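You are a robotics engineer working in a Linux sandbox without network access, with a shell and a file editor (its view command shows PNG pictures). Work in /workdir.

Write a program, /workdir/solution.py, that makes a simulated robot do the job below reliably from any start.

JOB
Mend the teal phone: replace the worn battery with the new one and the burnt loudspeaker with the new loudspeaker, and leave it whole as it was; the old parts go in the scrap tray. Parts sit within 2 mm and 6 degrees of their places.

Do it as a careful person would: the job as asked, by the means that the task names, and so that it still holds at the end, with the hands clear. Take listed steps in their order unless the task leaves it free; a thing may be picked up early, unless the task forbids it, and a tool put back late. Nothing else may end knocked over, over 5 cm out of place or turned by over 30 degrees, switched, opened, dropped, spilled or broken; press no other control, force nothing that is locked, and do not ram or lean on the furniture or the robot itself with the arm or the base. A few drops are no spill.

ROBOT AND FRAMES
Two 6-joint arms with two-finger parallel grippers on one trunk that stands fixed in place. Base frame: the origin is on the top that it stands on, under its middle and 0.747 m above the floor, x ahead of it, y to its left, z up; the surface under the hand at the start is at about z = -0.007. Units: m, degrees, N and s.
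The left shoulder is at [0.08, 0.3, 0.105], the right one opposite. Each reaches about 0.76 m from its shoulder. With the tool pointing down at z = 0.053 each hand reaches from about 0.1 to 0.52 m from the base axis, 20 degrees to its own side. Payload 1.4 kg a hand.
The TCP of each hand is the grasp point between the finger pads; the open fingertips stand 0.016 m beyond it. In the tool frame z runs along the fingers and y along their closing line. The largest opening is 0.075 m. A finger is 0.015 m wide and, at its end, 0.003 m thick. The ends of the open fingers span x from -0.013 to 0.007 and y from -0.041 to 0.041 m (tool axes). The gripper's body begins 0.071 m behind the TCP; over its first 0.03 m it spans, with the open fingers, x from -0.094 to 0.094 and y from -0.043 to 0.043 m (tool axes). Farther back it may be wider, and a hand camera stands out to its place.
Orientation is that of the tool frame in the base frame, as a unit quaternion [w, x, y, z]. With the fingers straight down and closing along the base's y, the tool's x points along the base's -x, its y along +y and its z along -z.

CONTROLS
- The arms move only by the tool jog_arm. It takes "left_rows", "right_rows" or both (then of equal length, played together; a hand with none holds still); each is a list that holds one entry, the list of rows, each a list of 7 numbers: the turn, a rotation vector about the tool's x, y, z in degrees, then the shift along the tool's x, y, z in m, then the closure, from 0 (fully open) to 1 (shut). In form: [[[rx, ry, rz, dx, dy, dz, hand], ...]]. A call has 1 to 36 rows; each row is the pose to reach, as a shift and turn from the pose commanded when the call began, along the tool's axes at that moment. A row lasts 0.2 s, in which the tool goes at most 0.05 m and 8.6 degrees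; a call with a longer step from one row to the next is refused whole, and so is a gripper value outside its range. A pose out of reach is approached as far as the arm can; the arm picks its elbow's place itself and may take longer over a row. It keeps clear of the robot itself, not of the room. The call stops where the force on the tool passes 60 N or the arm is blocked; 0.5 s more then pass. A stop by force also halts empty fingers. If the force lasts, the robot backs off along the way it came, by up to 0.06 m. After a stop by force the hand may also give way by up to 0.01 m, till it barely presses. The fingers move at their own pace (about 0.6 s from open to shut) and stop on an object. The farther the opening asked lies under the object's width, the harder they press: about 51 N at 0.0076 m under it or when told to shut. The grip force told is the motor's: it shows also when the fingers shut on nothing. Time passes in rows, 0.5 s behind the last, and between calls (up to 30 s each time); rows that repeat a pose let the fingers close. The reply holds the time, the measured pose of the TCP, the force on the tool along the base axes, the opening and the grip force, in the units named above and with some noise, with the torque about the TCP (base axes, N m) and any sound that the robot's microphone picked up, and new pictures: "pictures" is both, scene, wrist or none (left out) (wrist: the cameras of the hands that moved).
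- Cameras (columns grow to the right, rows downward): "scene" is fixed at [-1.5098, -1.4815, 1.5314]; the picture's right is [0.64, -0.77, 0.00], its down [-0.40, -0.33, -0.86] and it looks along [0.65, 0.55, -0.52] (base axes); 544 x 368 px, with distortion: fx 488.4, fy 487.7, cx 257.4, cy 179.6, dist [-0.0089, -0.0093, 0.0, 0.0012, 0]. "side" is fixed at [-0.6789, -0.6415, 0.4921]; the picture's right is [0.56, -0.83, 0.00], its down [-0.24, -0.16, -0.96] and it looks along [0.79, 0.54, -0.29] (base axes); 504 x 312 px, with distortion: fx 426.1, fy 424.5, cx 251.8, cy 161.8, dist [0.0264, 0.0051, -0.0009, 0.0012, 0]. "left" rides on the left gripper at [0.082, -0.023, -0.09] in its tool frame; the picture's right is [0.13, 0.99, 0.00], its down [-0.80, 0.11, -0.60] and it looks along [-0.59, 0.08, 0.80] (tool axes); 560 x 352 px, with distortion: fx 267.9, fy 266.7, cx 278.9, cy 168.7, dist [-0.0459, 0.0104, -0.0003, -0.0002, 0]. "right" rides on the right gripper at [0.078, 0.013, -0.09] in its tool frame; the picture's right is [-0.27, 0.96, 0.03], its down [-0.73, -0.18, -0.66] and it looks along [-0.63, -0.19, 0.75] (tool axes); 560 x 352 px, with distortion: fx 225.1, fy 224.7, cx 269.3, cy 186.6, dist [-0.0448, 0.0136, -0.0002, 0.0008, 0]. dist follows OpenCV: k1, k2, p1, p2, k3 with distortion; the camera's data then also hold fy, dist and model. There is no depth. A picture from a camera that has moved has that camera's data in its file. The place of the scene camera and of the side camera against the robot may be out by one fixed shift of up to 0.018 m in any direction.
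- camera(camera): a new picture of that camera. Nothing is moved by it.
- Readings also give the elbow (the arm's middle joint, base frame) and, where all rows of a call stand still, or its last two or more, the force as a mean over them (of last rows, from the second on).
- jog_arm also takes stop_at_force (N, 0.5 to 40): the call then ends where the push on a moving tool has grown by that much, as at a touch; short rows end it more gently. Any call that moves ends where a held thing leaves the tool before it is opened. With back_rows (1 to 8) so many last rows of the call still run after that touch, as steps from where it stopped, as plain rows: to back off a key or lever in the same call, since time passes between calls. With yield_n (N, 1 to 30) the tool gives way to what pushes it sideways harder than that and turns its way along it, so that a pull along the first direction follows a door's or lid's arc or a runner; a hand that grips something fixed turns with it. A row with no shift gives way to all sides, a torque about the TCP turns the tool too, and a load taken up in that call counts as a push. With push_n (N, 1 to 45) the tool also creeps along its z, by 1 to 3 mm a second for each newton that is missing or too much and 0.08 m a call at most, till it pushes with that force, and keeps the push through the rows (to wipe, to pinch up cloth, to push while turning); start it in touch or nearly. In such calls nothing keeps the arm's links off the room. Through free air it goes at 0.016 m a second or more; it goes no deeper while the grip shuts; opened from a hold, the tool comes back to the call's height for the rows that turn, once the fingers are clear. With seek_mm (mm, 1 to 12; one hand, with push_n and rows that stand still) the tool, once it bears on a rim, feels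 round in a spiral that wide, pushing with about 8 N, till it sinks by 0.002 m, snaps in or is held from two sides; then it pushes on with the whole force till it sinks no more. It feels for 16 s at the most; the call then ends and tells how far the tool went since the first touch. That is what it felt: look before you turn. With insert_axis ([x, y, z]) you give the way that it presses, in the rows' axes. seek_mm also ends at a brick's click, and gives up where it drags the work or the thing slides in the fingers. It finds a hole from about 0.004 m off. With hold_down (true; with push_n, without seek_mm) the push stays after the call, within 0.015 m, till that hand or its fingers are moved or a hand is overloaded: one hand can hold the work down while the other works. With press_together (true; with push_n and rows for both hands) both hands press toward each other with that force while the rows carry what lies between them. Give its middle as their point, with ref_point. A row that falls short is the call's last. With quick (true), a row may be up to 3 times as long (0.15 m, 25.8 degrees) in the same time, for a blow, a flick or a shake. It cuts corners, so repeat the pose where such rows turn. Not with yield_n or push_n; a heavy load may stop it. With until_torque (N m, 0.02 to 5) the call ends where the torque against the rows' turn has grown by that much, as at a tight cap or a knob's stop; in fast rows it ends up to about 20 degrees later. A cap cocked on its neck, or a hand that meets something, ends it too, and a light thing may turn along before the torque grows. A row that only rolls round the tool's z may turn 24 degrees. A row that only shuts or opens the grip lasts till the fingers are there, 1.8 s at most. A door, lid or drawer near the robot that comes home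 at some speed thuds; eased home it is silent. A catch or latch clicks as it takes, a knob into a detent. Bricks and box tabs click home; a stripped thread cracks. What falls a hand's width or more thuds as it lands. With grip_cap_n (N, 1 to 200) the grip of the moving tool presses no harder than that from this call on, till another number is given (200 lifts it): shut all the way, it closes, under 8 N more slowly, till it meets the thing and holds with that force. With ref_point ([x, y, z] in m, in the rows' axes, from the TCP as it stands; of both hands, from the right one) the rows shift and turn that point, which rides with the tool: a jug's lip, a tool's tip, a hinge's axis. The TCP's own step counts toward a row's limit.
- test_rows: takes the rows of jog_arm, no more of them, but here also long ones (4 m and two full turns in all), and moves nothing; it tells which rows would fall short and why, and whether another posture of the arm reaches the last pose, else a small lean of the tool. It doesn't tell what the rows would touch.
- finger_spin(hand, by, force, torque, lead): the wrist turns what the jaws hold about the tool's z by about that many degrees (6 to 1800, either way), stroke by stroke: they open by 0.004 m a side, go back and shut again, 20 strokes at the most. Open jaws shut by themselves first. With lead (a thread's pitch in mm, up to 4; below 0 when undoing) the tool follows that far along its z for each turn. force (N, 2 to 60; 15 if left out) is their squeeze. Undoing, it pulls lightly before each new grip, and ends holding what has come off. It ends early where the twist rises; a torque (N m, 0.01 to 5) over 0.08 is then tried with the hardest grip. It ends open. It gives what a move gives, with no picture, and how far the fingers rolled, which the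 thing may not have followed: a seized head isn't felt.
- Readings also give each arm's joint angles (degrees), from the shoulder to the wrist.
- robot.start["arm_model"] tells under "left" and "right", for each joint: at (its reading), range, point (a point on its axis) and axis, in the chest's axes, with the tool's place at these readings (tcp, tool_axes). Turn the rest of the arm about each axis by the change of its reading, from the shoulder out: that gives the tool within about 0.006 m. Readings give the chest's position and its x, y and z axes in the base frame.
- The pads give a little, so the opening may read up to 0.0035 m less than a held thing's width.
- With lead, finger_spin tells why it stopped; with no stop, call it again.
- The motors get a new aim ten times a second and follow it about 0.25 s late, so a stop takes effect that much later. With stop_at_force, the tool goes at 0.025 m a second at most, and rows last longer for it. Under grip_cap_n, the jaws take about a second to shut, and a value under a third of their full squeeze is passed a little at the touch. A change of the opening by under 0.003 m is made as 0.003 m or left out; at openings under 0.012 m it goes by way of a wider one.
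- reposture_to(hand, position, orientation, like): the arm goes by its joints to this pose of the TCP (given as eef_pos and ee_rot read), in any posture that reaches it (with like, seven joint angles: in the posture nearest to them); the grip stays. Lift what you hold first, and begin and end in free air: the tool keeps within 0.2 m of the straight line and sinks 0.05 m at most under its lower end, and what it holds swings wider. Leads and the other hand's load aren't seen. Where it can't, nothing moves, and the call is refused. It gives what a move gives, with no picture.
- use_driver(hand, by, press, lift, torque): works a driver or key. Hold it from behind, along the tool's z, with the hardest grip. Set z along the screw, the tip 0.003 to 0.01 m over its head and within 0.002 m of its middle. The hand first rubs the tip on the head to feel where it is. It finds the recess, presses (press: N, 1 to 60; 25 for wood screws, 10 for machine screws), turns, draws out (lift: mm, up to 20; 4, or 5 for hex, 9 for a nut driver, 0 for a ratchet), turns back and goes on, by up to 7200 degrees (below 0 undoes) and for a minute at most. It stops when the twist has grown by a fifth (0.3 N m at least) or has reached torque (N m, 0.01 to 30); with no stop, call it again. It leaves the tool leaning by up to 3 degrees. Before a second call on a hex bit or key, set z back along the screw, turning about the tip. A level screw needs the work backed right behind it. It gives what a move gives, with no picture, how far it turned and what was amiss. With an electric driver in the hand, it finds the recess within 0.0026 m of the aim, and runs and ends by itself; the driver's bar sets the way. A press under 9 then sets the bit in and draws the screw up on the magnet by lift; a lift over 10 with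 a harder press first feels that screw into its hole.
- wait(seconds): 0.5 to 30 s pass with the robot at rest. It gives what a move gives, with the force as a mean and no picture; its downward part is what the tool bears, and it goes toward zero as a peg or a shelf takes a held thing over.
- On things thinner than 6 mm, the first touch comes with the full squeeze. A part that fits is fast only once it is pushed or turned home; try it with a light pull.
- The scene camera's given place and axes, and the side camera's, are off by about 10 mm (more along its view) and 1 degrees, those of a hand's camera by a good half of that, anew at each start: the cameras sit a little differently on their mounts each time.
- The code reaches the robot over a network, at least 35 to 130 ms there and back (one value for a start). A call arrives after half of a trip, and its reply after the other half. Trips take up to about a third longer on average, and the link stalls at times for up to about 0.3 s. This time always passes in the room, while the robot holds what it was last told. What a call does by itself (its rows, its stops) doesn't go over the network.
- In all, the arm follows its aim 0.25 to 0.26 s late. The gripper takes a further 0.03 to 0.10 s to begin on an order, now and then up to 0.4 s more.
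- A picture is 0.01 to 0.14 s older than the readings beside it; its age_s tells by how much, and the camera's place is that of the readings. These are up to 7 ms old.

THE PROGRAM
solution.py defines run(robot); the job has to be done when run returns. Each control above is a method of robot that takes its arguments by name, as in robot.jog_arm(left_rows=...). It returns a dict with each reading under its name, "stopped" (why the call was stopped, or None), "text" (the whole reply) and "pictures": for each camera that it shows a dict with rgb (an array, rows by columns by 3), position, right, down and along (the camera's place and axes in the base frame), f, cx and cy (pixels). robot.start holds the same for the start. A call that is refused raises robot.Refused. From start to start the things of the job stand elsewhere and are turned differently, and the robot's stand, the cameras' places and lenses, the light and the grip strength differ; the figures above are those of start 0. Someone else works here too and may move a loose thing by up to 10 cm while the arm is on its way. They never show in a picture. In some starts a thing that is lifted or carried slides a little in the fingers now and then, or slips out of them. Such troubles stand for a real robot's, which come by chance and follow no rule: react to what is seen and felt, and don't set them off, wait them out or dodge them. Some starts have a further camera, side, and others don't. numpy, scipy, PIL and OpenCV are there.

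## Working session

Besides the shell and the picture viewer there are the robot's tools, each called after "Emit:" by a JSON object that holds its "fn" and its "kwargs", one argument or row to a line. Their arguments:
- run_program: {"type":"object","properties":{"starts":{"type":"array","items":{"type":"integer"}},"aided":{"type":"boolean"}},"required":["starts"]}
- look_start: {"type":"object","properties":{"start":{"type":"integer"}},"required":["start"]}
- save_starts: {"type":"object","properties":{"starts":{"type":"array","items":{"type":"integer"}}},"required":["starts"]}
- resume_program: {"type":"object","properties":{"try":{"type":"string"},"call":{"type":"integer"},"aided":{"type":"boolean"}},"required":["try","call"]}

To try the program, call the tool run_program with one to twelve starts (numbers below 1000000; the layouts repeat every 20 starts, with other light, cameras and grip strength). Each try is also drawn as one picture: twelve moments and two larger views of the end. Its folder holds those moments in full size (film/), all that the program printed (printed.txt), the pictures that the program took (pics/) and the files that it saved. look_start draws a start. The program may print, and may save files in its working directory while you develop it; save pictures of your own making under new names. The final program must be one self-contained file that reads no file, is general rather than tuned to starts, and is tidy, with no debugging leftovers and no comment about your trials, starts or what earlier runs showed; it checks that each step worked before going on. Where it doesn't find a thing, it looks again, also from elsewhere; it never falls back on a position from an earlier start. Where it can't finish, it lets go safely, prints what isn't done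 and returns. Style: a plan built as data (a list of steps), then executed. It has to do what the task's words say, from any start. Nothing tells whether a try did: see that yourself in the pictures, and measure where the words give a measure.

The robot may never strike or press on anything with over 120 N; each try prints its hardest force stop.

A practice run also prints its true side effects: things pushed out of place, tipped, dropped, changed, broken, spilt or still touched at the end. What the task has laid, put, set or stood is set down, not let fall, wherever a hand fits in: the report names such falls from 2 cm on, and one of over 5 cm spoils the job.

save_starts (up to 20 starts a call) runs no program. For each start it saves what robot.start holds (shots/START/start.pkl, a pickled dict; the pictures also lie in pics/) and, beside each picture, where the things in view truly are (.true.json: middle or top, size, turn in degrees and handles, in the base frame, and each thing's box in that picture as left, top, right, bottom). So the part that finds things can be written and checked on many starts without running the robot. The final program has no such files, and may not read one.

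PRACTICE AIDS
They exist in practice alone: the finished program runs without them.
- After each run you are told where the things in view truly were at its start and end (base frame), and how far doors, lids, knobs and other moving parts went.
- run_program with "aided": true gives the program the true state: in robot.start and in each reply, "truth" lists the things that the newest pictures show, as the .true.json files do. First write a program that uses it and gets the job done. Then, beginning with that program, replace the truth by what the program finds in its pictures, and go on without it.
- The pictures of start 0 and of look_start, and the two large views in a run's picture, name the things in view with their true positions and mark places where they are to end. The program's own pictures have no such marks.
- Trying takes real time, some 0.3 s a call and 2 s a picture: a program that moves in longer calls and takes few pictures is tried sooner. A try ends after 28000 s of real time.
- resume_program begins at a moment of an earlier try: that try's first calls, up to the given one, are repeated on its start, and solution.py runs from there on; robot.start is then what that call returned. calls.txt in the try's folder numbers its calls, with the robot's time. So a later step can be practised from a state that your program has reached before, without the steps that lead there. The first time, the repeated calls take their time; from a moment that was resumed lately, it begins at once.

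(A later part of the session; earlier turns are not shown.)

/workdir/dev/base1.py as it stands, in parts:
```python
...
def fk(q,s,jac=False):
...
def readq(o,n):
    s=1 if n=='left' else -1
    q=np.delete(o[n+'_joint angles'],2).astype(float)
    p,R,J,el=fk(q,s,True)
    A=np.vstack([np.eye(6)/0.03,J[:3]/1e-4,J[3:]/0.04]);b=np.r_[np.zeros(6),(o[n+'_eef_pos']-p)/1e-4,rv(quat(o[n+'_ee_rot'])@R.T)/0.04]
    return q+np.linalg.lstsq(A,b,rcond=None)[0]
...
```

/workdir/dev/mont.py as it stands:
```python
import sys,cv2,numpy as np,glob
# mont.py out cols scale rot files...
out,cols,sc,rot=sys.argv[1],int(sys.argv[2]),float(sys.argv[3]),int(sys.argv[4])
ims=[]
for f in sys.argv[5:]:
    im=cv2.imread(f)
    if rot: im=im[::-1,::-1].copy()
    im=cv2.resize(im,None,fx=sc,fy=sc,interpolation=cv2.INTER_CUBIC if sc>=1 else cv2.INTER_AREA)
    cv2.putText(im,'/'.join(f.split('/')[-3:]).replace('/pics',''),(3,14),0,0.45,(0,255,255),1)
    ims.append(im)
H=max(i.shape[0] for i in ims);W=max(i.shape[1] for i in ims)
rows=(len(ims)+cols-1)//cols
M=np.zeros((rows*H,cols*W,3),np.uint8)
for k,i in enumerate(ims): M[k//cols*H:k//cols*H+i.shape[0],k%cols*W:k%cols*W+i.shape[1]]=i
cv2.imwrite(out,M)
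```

View /tmp/a.png

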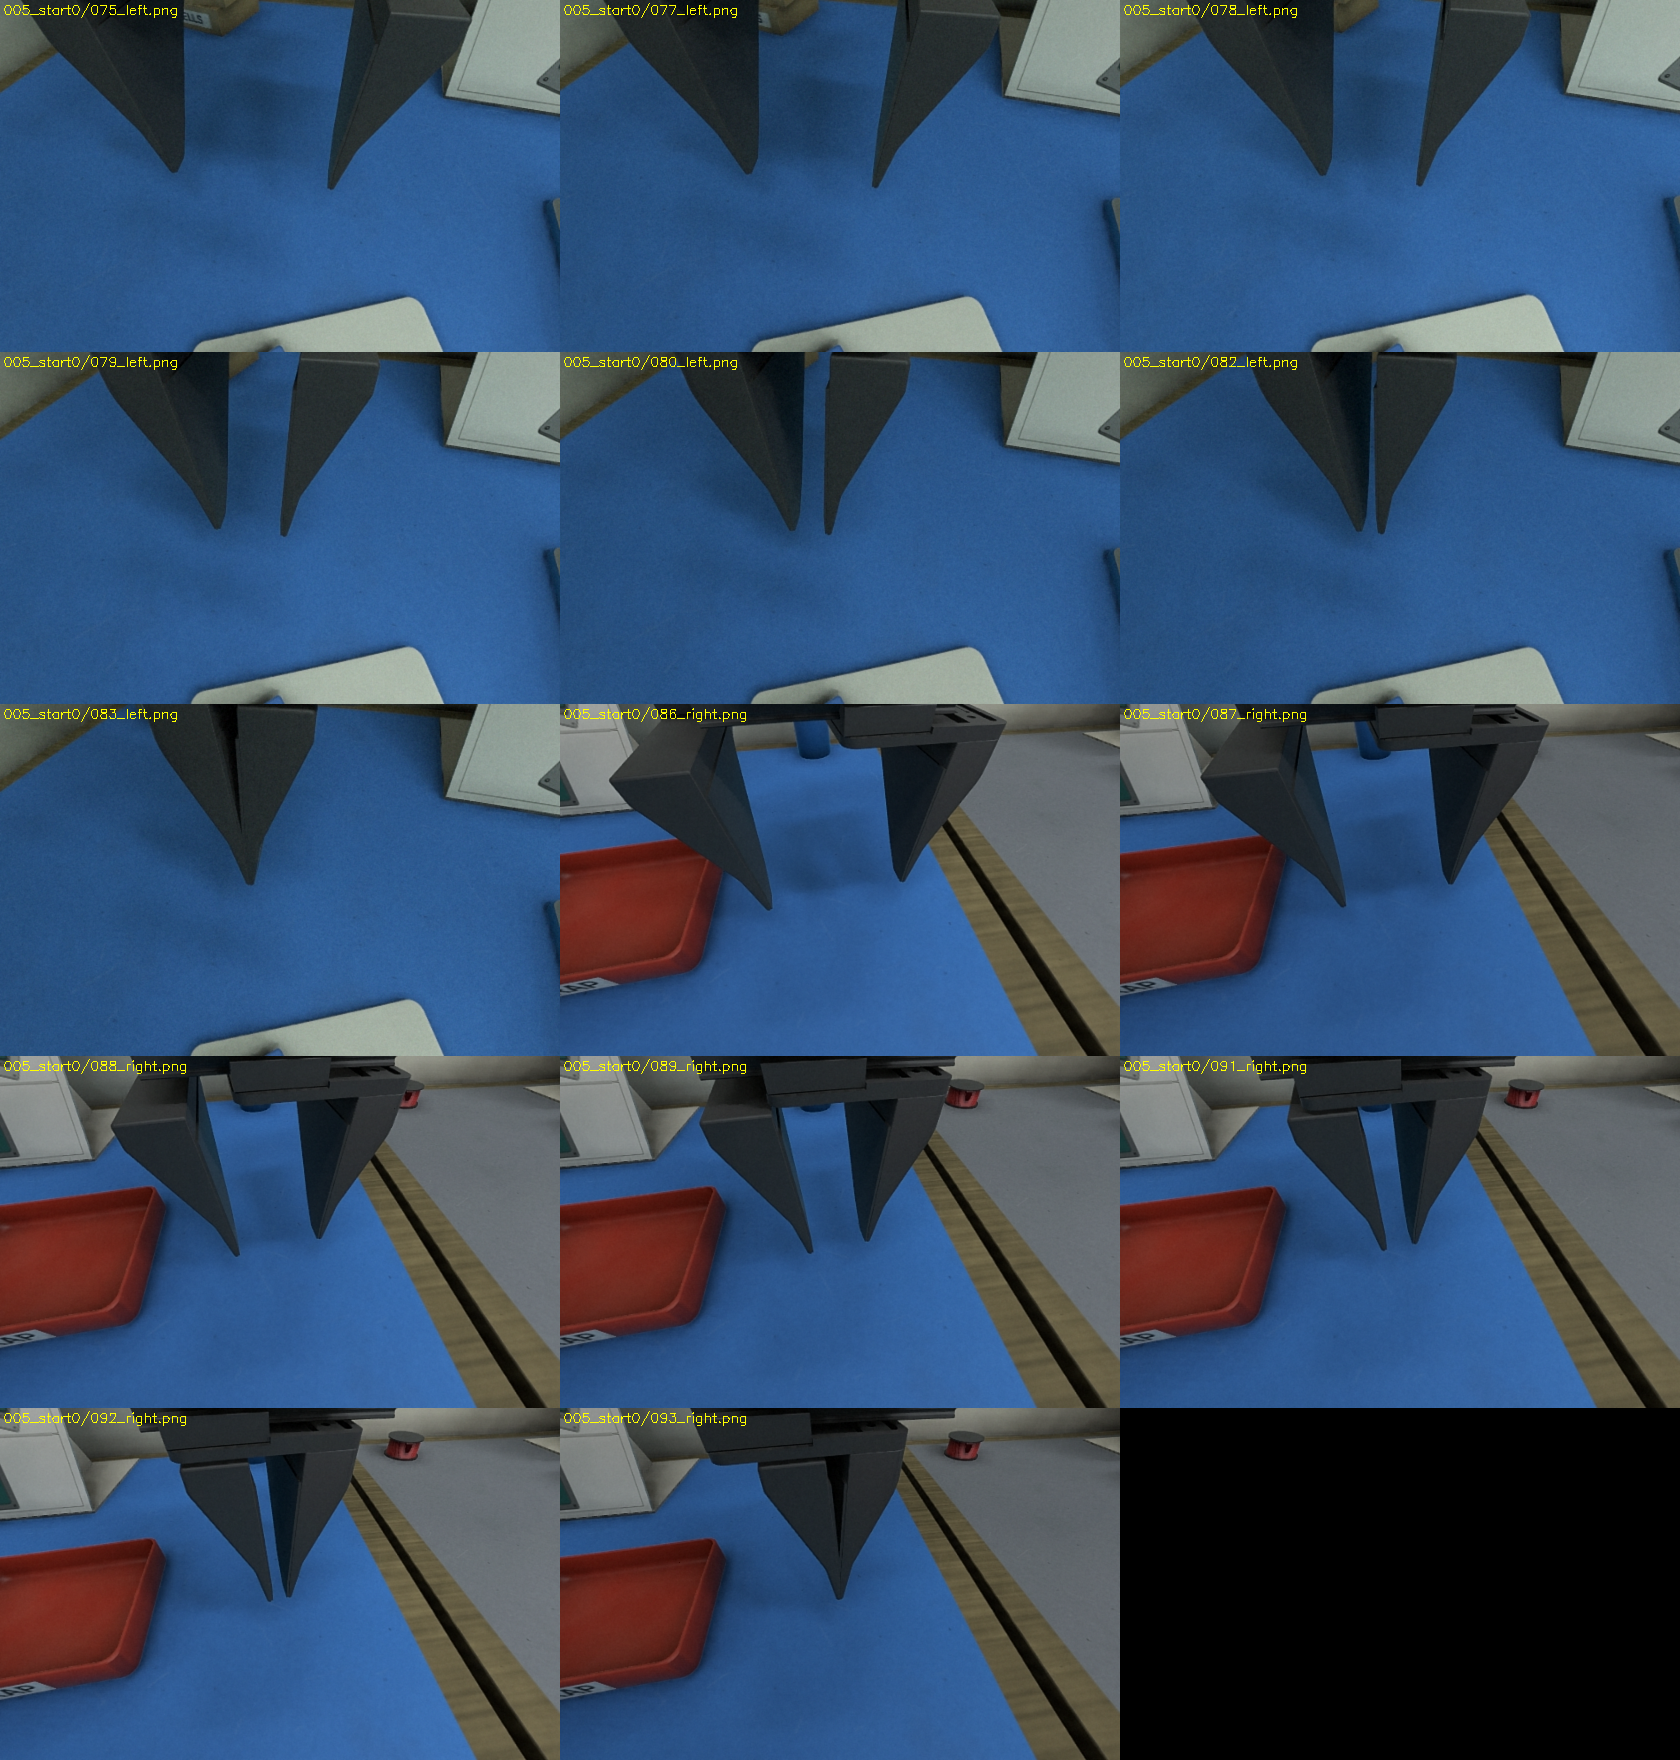

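```bash
cd /workdir; cat > dev/tips.py <<'E'
import pickle,glob,cv2
from base1 import *
ims=[]
for s in [0,1,2,3,5,6,7,8,9,11,12,13]:
    d=pickle.load(open(f'../shots/{s}/start.pkl','rb'))
    for n in('left',):
        pic=d['pictures'][n];p,R=fk(readq(d,n),1 if n=='left' else -1)
        C=np.array([pic['right'],pic['down'],pic['along']]).T
        Rc=R.T@C;pc=R.T@(pic['position']-p)
        print(s,n,np.round(pc*1e3,1),np.round(Rc[:,2],2),np.round(Rc[:,0],2),pic['f'])
        K=np.array([[pic['f'],0,pic['cx']],[0,pic['fy'],pic['cy']],[0,0,1]])
        for sg in(1,-1):
            X=Rc.T@(np.array([0,sg*0.0376,0.016])-pc)
            uv=cv2.projectPoints(X[None],np.zeros(3),np.zeros(3),K,pic['dist'])[0].ravel()
            im=cv2.getRectSubPix(pic['rgb'],(60,70),(round(uv[0])+.5,round(uv[1])+18.5))
            im=(255*(im/255.)**0.6).astype(np.uint8)
            im=cv2.resize(im,None,fx=5,fy=5,interpolation=cv2.INTER_CUBIC)
            cv2.circle(im,(147,82),3,(255,0,0),-1)
            ims.append(im[::-1,::-1,::-1])
cv2.imwrite('/tmp/a.png',np.vstack([np.hstack(ims[i:i+6]) for i in range(0,24,6)]))
E
cd dev; python3 tips.py; cd ..; python3 dev/mont.py /tmp/b.png 4 0.8 1 shots/{1,2,3,4,5,6,7,8,9,11,12,13,14,15,16,17,18,19,20,21,24,29,30,33}/pics/000_left.png
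```

```text
0 left [ 81.4 -20.3 -90.5] [-0.59  0.08  0.8 ] [0.13 0.99 0.  ] 267.9
1 left [ 75.7 -15.2 -90. ] [-0.68  0.08  0.73] [ 0.1   1.   -0.01] 245.7
2 left [ 78.9 -19.8 -88.8] [-0.7   0.14  0.7 ] [ 0.15  0.99 -0.04] 206.0
3 left [ 84.2 -19.7 -92.5] [-0.59  0.2   0.78] [ 0.2   0.97 -0.09] 264.1
5 left [ 81.6 -11.1 -91.6] [-0.67  0.19  0.72] [ 0.26  0.96 -0.01] 258.5
6 left [ 80.  -14.4 -91.1] [-0.61  0.12  0.79] [ 0.18  0.98 -0.02] 256.8
7 left [ 79.9 -10.7 -88.5] [-0.6   0.14  0.78] [0.29 0.96 0.05] 272.6
8 left [ 82.3 -11.4 -88.1] [-0.59  0.05  0.8 ] [0.17 0.98 0.06] 233.7
9 left [ 76.8 -17.6 -89.8] [-0.64  0.16  0.75] [0.28 0.96 0.04] 213.6
11 left [ 76.4 -19.1 -88.4] [-0.6   0.19  0.78] [ 0.18  0.98 -0.1 ] 261.3
12 left [ 84.7  -8.9 -91.7] [-0.61  0.15  0.77] [0.25 0.97 0.01] 206.8
13 left [ 74.5 -12.4 -88.4] [-0.65  0.15  0.75] [0.26 0.97 0.03] 258.9
```

View /tmp/a.png

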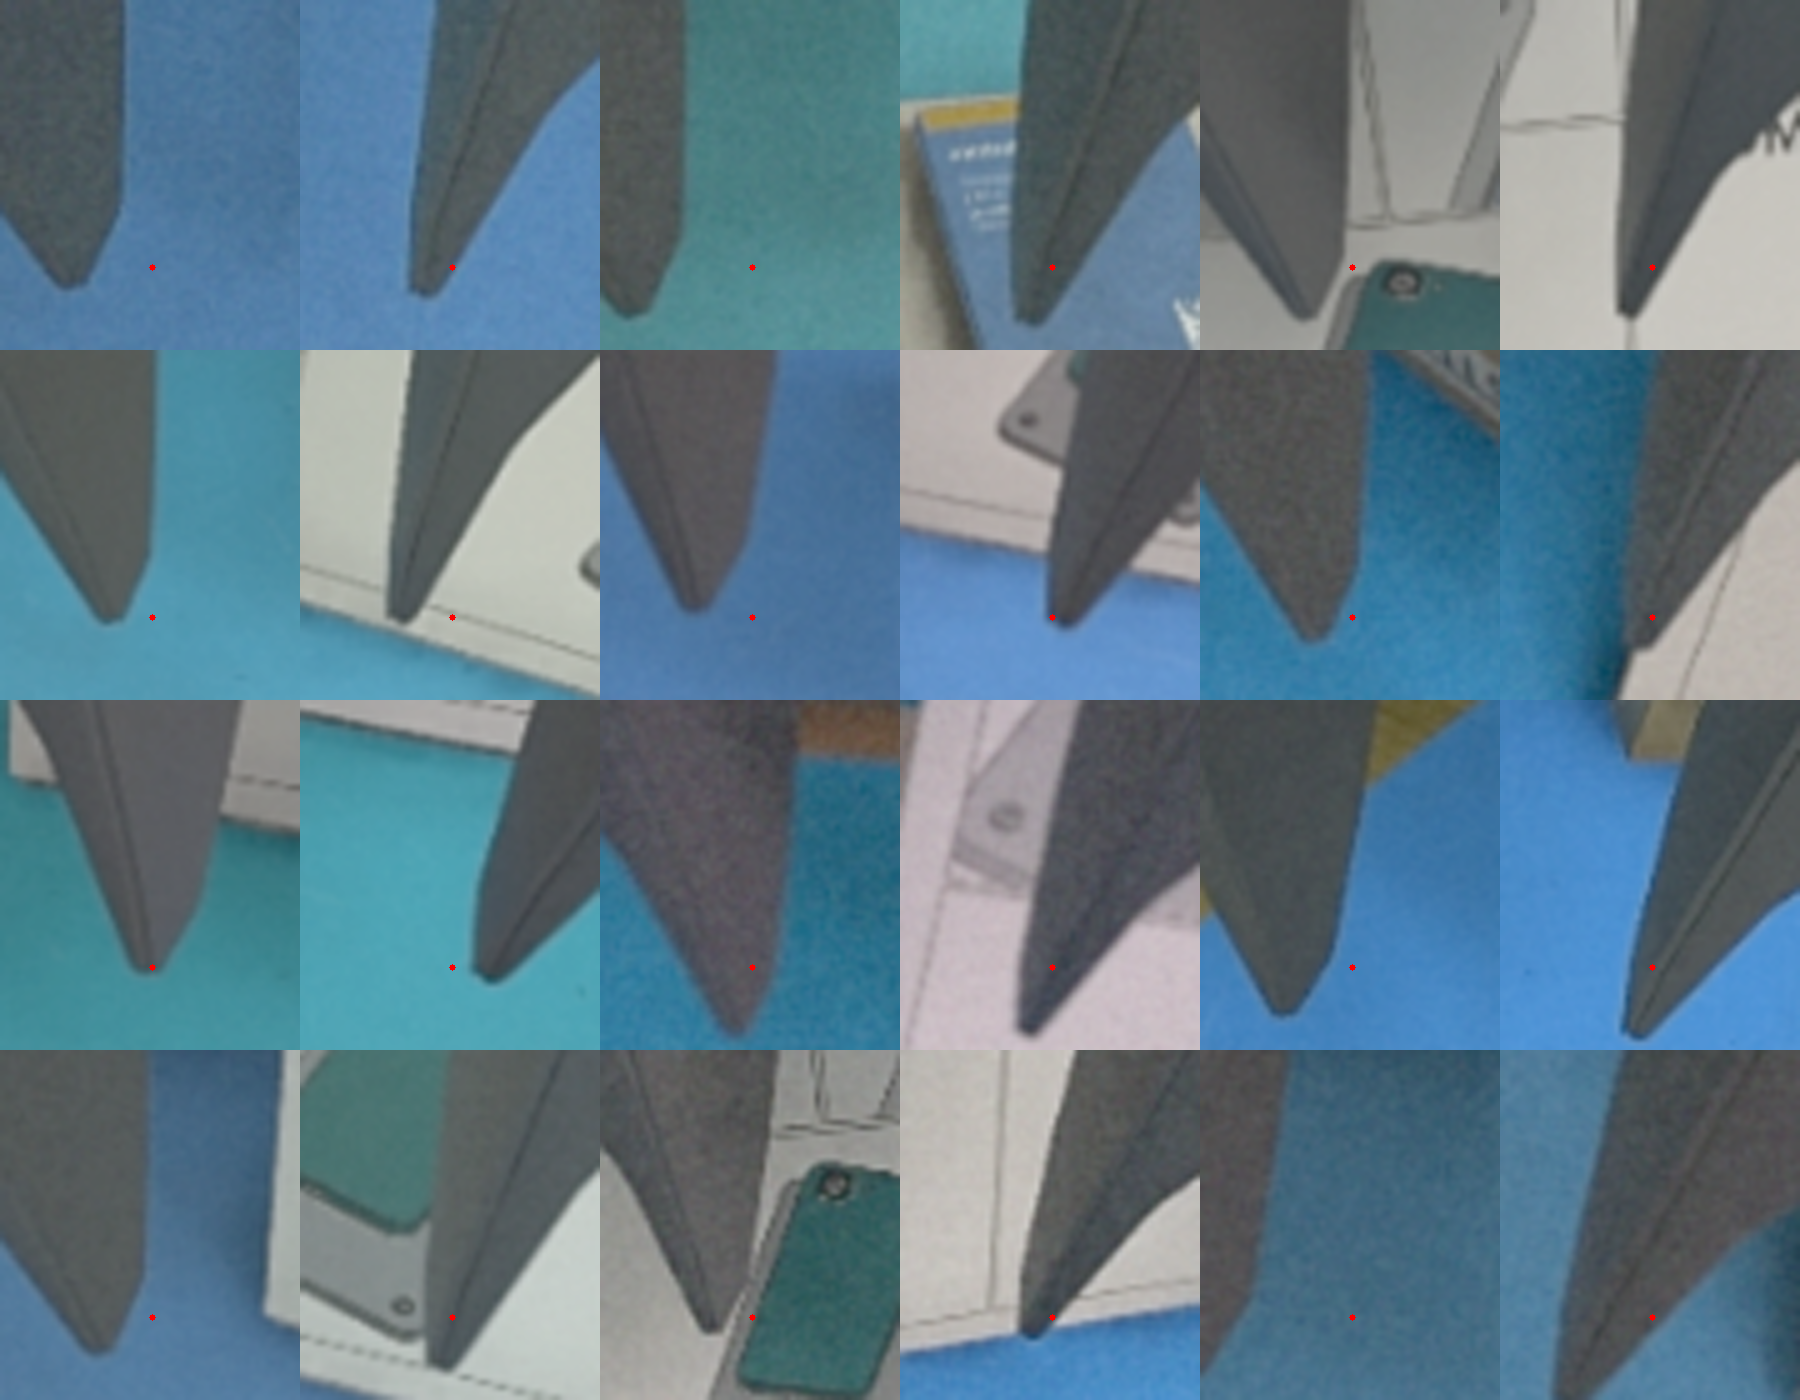

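View /tmp/b.png

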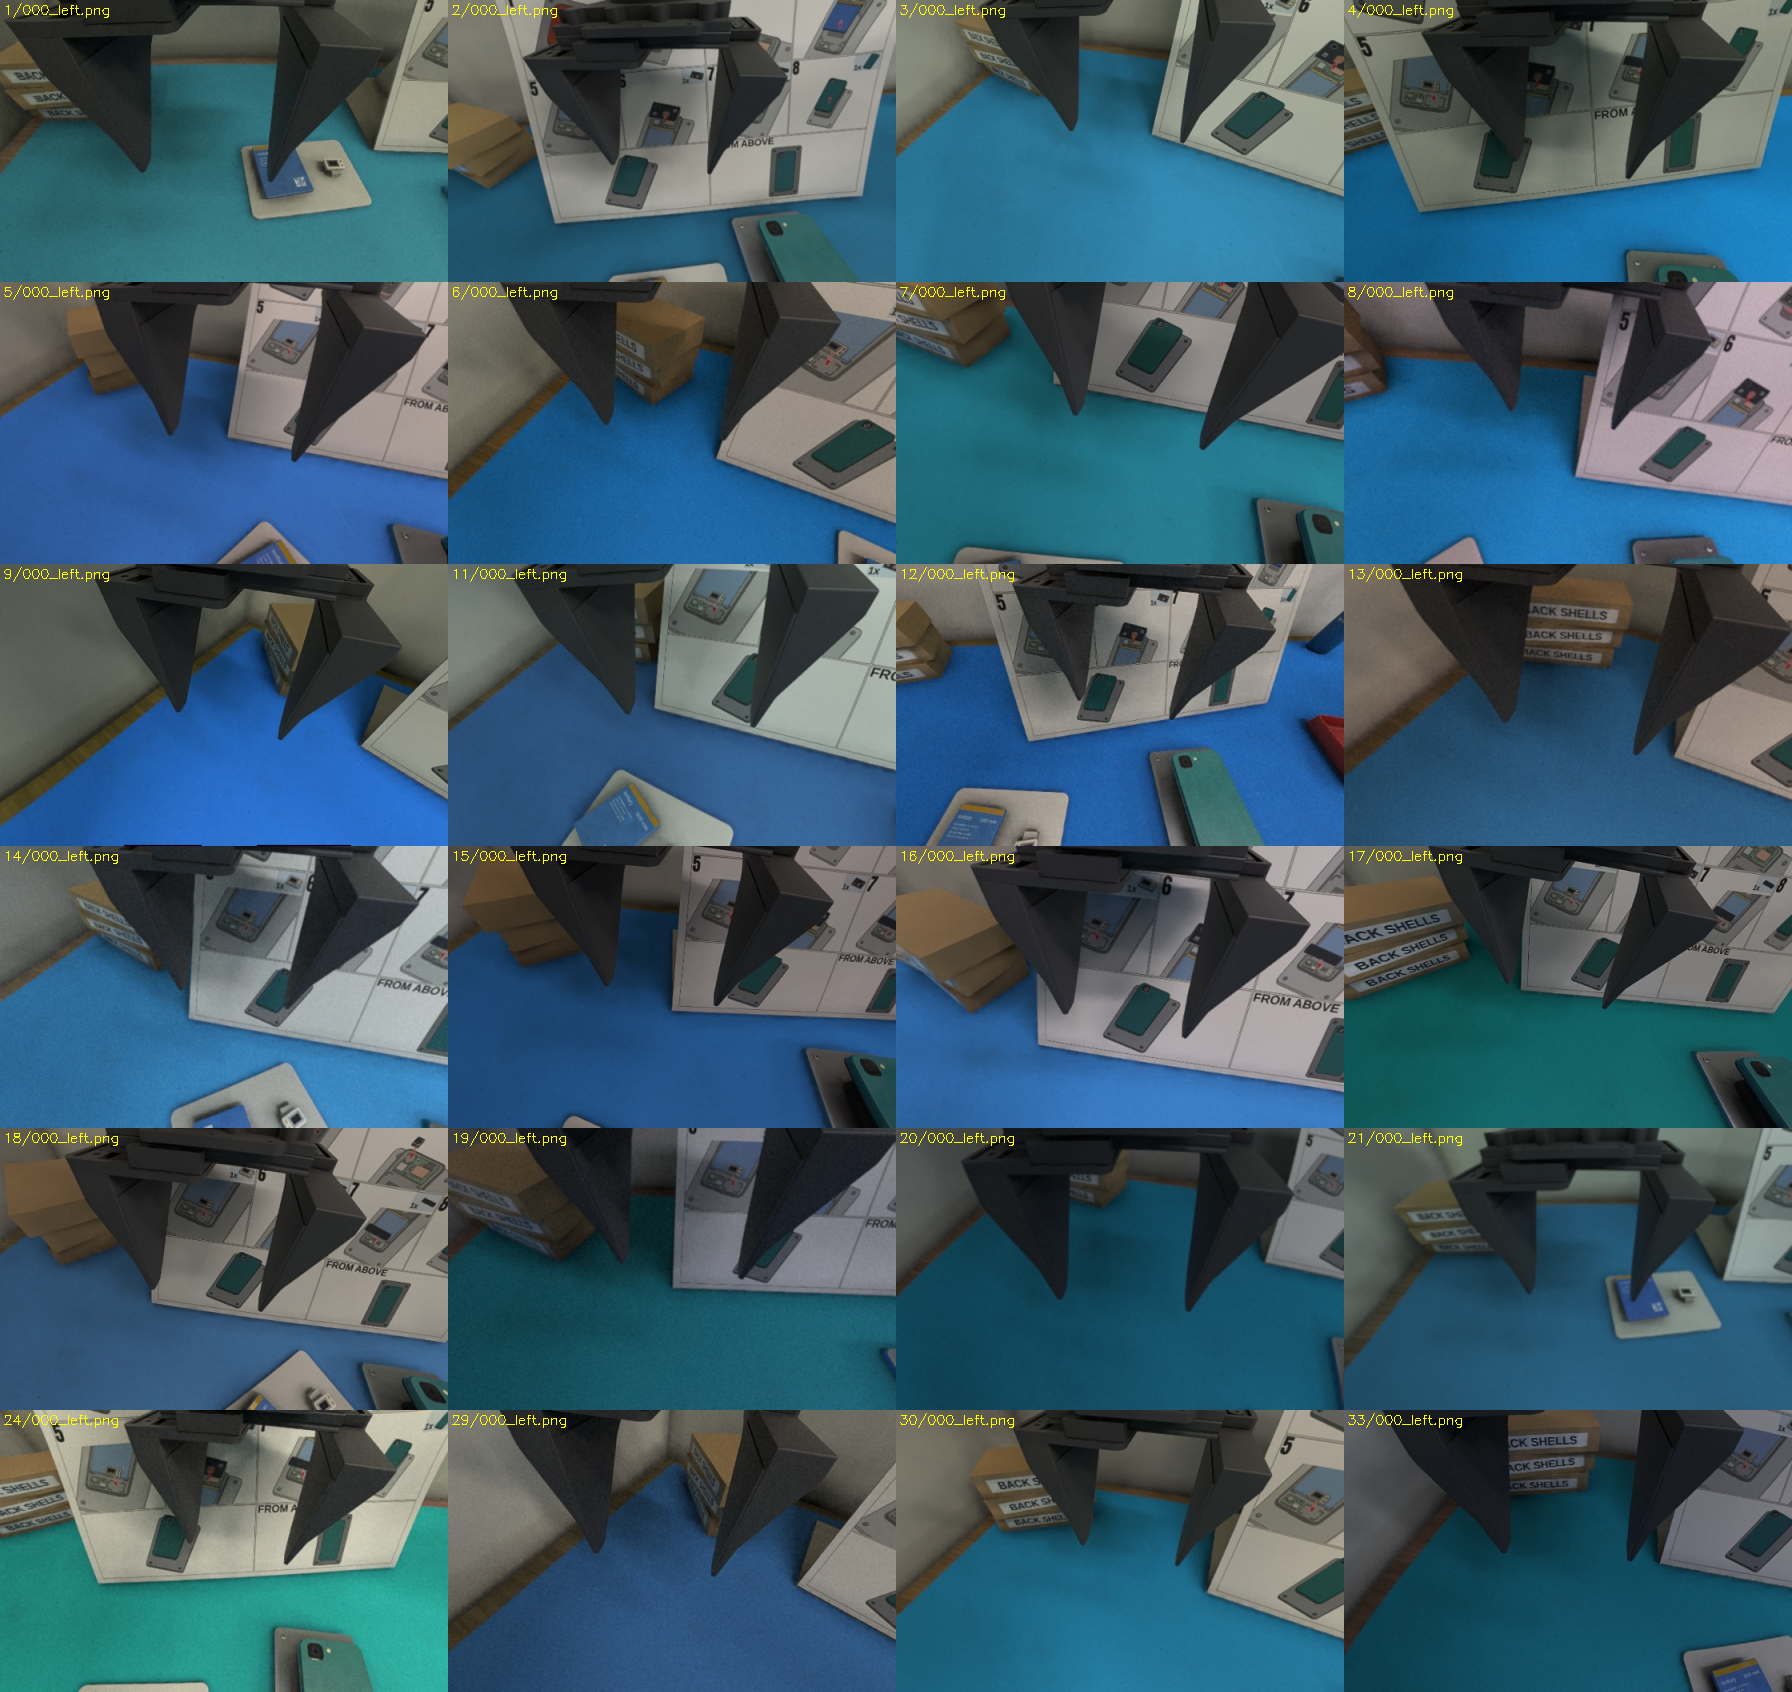

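```bash
cd /workdir; cat > dev/zoom.py <<'E'
import sys,cv2,numpy as np
# zoom.py out file x0 y0 x1 y1 scale gamma
def zoom(im,x0,y0,x1,y1,sc,gam=0.7,grid=20):
    c=im[y0:y1,x0:x1];c=(255*(c/255.)**gam).astype(np.uint8)
    c=cv2.resize(c,None,fx=sc,fy=sc,interpolation=cv2.INTER_CUBIC)
    for x in range((x0//grid+1)*grid,x1,grid):
        X=int((x-x0+.5)*sc);cv2.putText(c,str(x),(X-12,12),0,0.4,(0,255,255),1)
        for y in range((y0//grid+1)*grid,y1,grid): cv2.circle(c,(X,int((y-y0+.5)*sc)),1,(0,255,255),-1)
    for y in range((y0//grid+1)*grid,y1,grid): cv2.putText(c,str(y),(0,int((y-y0+.5)*sc)+4),0,0.4,(0,255,255),1)
    return c
if __name__=='__main__':
    a=sys.argv;cv2.imwrite(a[1],zoom(cv2.imread(a[2]),*map(int,a[3:7]),float(a[7]),float(a[8]) if len(a)>8 else 0.7))
E
python3 dev/zoom.py /tmp/a.png runs/005_start0/pics/075_left.png 70 140 540 352 3.5; python3 dev/zoom.py /tmp/b.png runs/005_start0/pics/086_right.png 70 130 540 352 3.5
```

```text
(no output)
```

View /tmp/a.png

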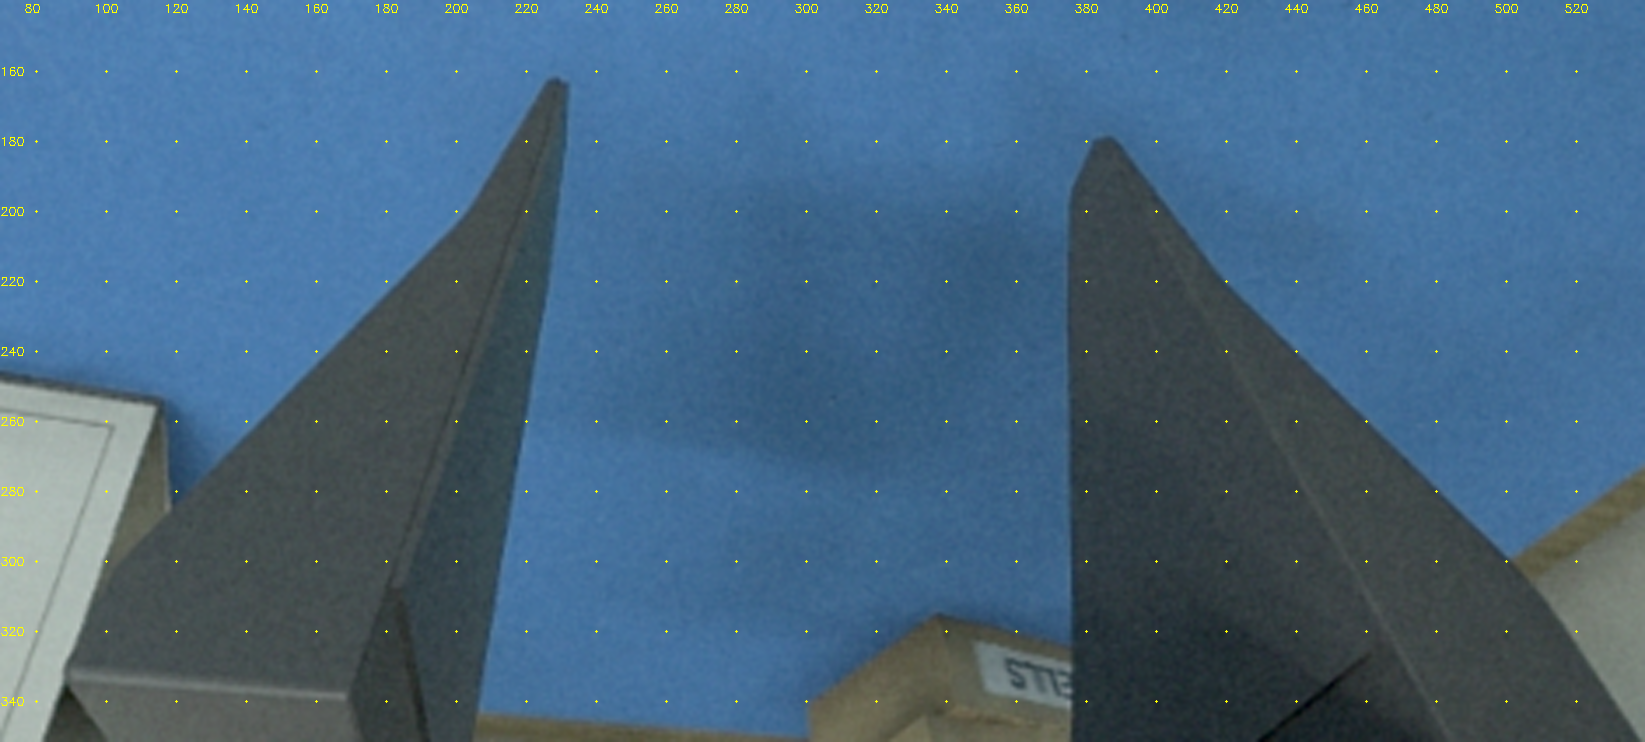

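View /tmp/b.png

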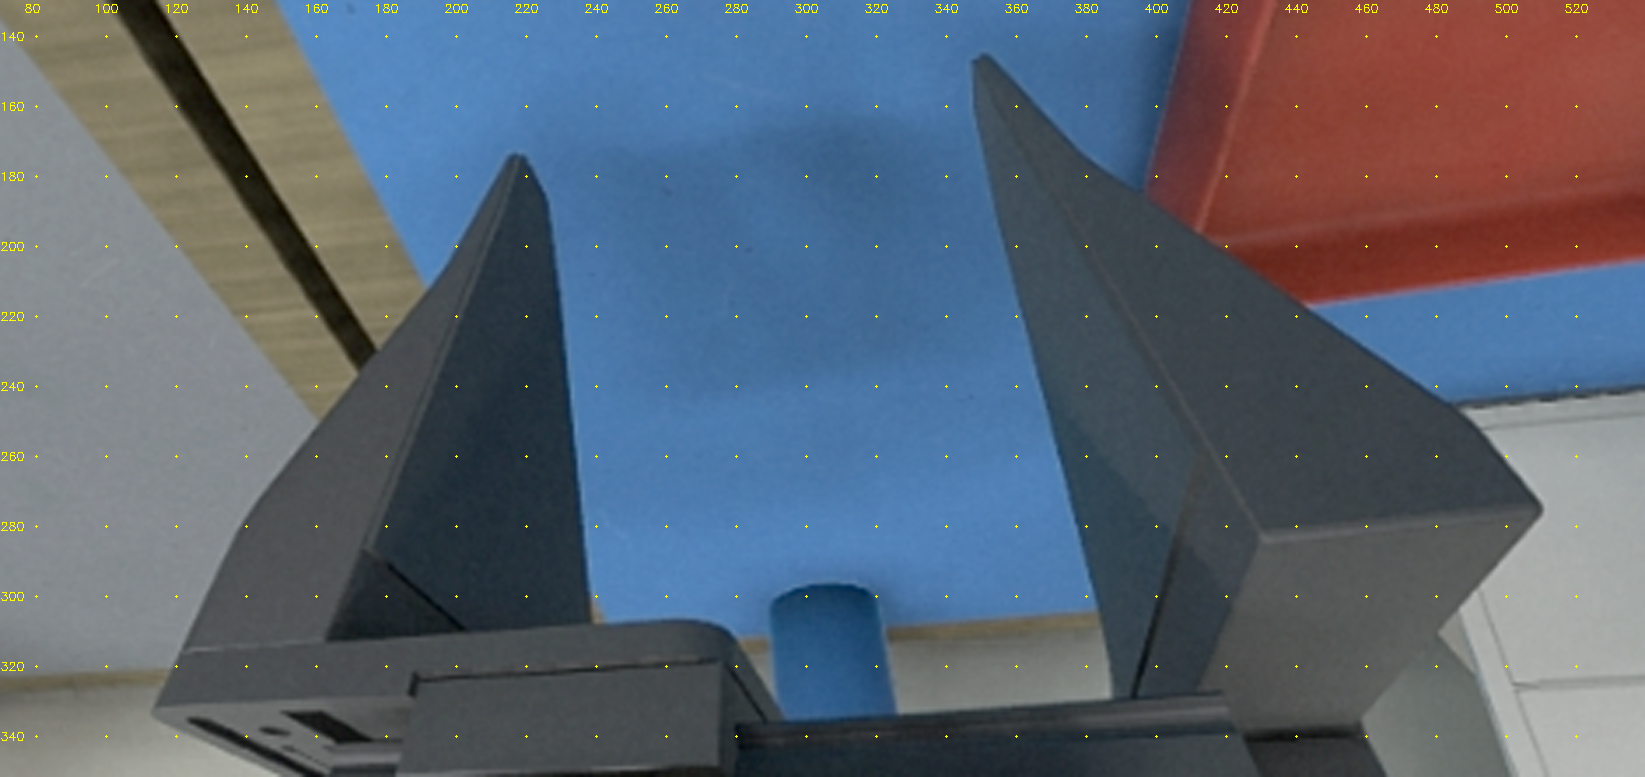

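Emit:
{"fn": "save_starts", "kwargs": {
  "starts": [60,61,62,63,64,65,66,67,68,69,70,71,72,73,74,75,76,77,78,79]
}}

```text
shots/60: start.pkl, pics/000_scene.true.json, pics/000_right.true.json, pics/000_left.true.json, pics/000_side.true.json
shots/61: start.pkl, pics/000_scene.true.json, pics/000_right.true.json, pics/000_left.true.json, pics/000_side.true.json
shots/62: start.pkl, pics/000_scene.true.json, pics/000_right.true.json, pics/000_left.true.json, pics/000_side.true.json
shots/63: start.pkl, pics/000_scene.true.json, pics/000_right.true.json, pics/000_left.true.json, pics/000_side.true.json
shots/64: start.pkl, pics/000_scene.true.json, pics/000_right.true.json, pics/000_left.true.json, pics/000_side.true.json
shots/65: start.pkl, pics/000_scene.true.json, pics/000_right.true.json, pics/000_left.true.json, pics/000_side.true.json
shots/66: start.pkl, pics/000_scene.true.json, pics/000_right.true.json, pics/000_left.true.json, pics/000_side.true.json
shots/67: start.pkl, pics/000_scene.true.json, pics/000_right.true.json, pics/000_left.true.json, pics/000_side.true.json
shots/68: start.pkl, pics/000_scene.true.json, pics/000_right.true.json, pics/000_left.true.json, pics/000_side.true.json
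shots/69: start.pkl, pics/000_scene.true.json, pics/000_right.true.json, pics/000_left.true.json, pics/000_side.true.json
shots/70: start.pkl, pics/000_scene.true.json, pics/000_right.true.json, pics/000_left.true.json, pics/000_side.true.json
shots/71: start.pkl, pics/000_scene.true.json, pics/000_right.true.json, pics/000_left.true.json, pics/000_side.true.json
shots/72: start.pkl, pics/000_scene.true.json, pics/000_right.true.json, pics/000_left.true.json, pics/000_side.true.json
shots/73: start.pkl, pics/000_scene.true.json, pics/000_right.true.json, pics/000_left.true.json, pics/000_side.true.json
shots/74: start.pkl, pics/000_scene.true.json, pics/000_right.true.json, pics/000_left.true.json, pics/000_side.true.json
shots/75: start.pkl, pics/000_scene.true.json, pics/000_right.true.json, pics/000_left.true.json, pics/000_side.true.json
shots/76: start.pkl, pics/000_scene.true.json, pics/000_right.true.json, pics/000_left.true.json, pics/000_side.true.json
shots/77: start.pkl, pics/000_scene.true.json, pics/000_right.true.json, pics/000_left.true.json, pics/000_side.true.json
shots/78: start.pkl, pics/000_scene.true.json, pics/000_right.true.json, pics/000_left.true.json, pics/000_side.true.json
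shots/79: start.pkl, pics/000_scene.true.json, pics/000_right.true.json, pics/000_left.true.json, pics/000_side.true.json
```

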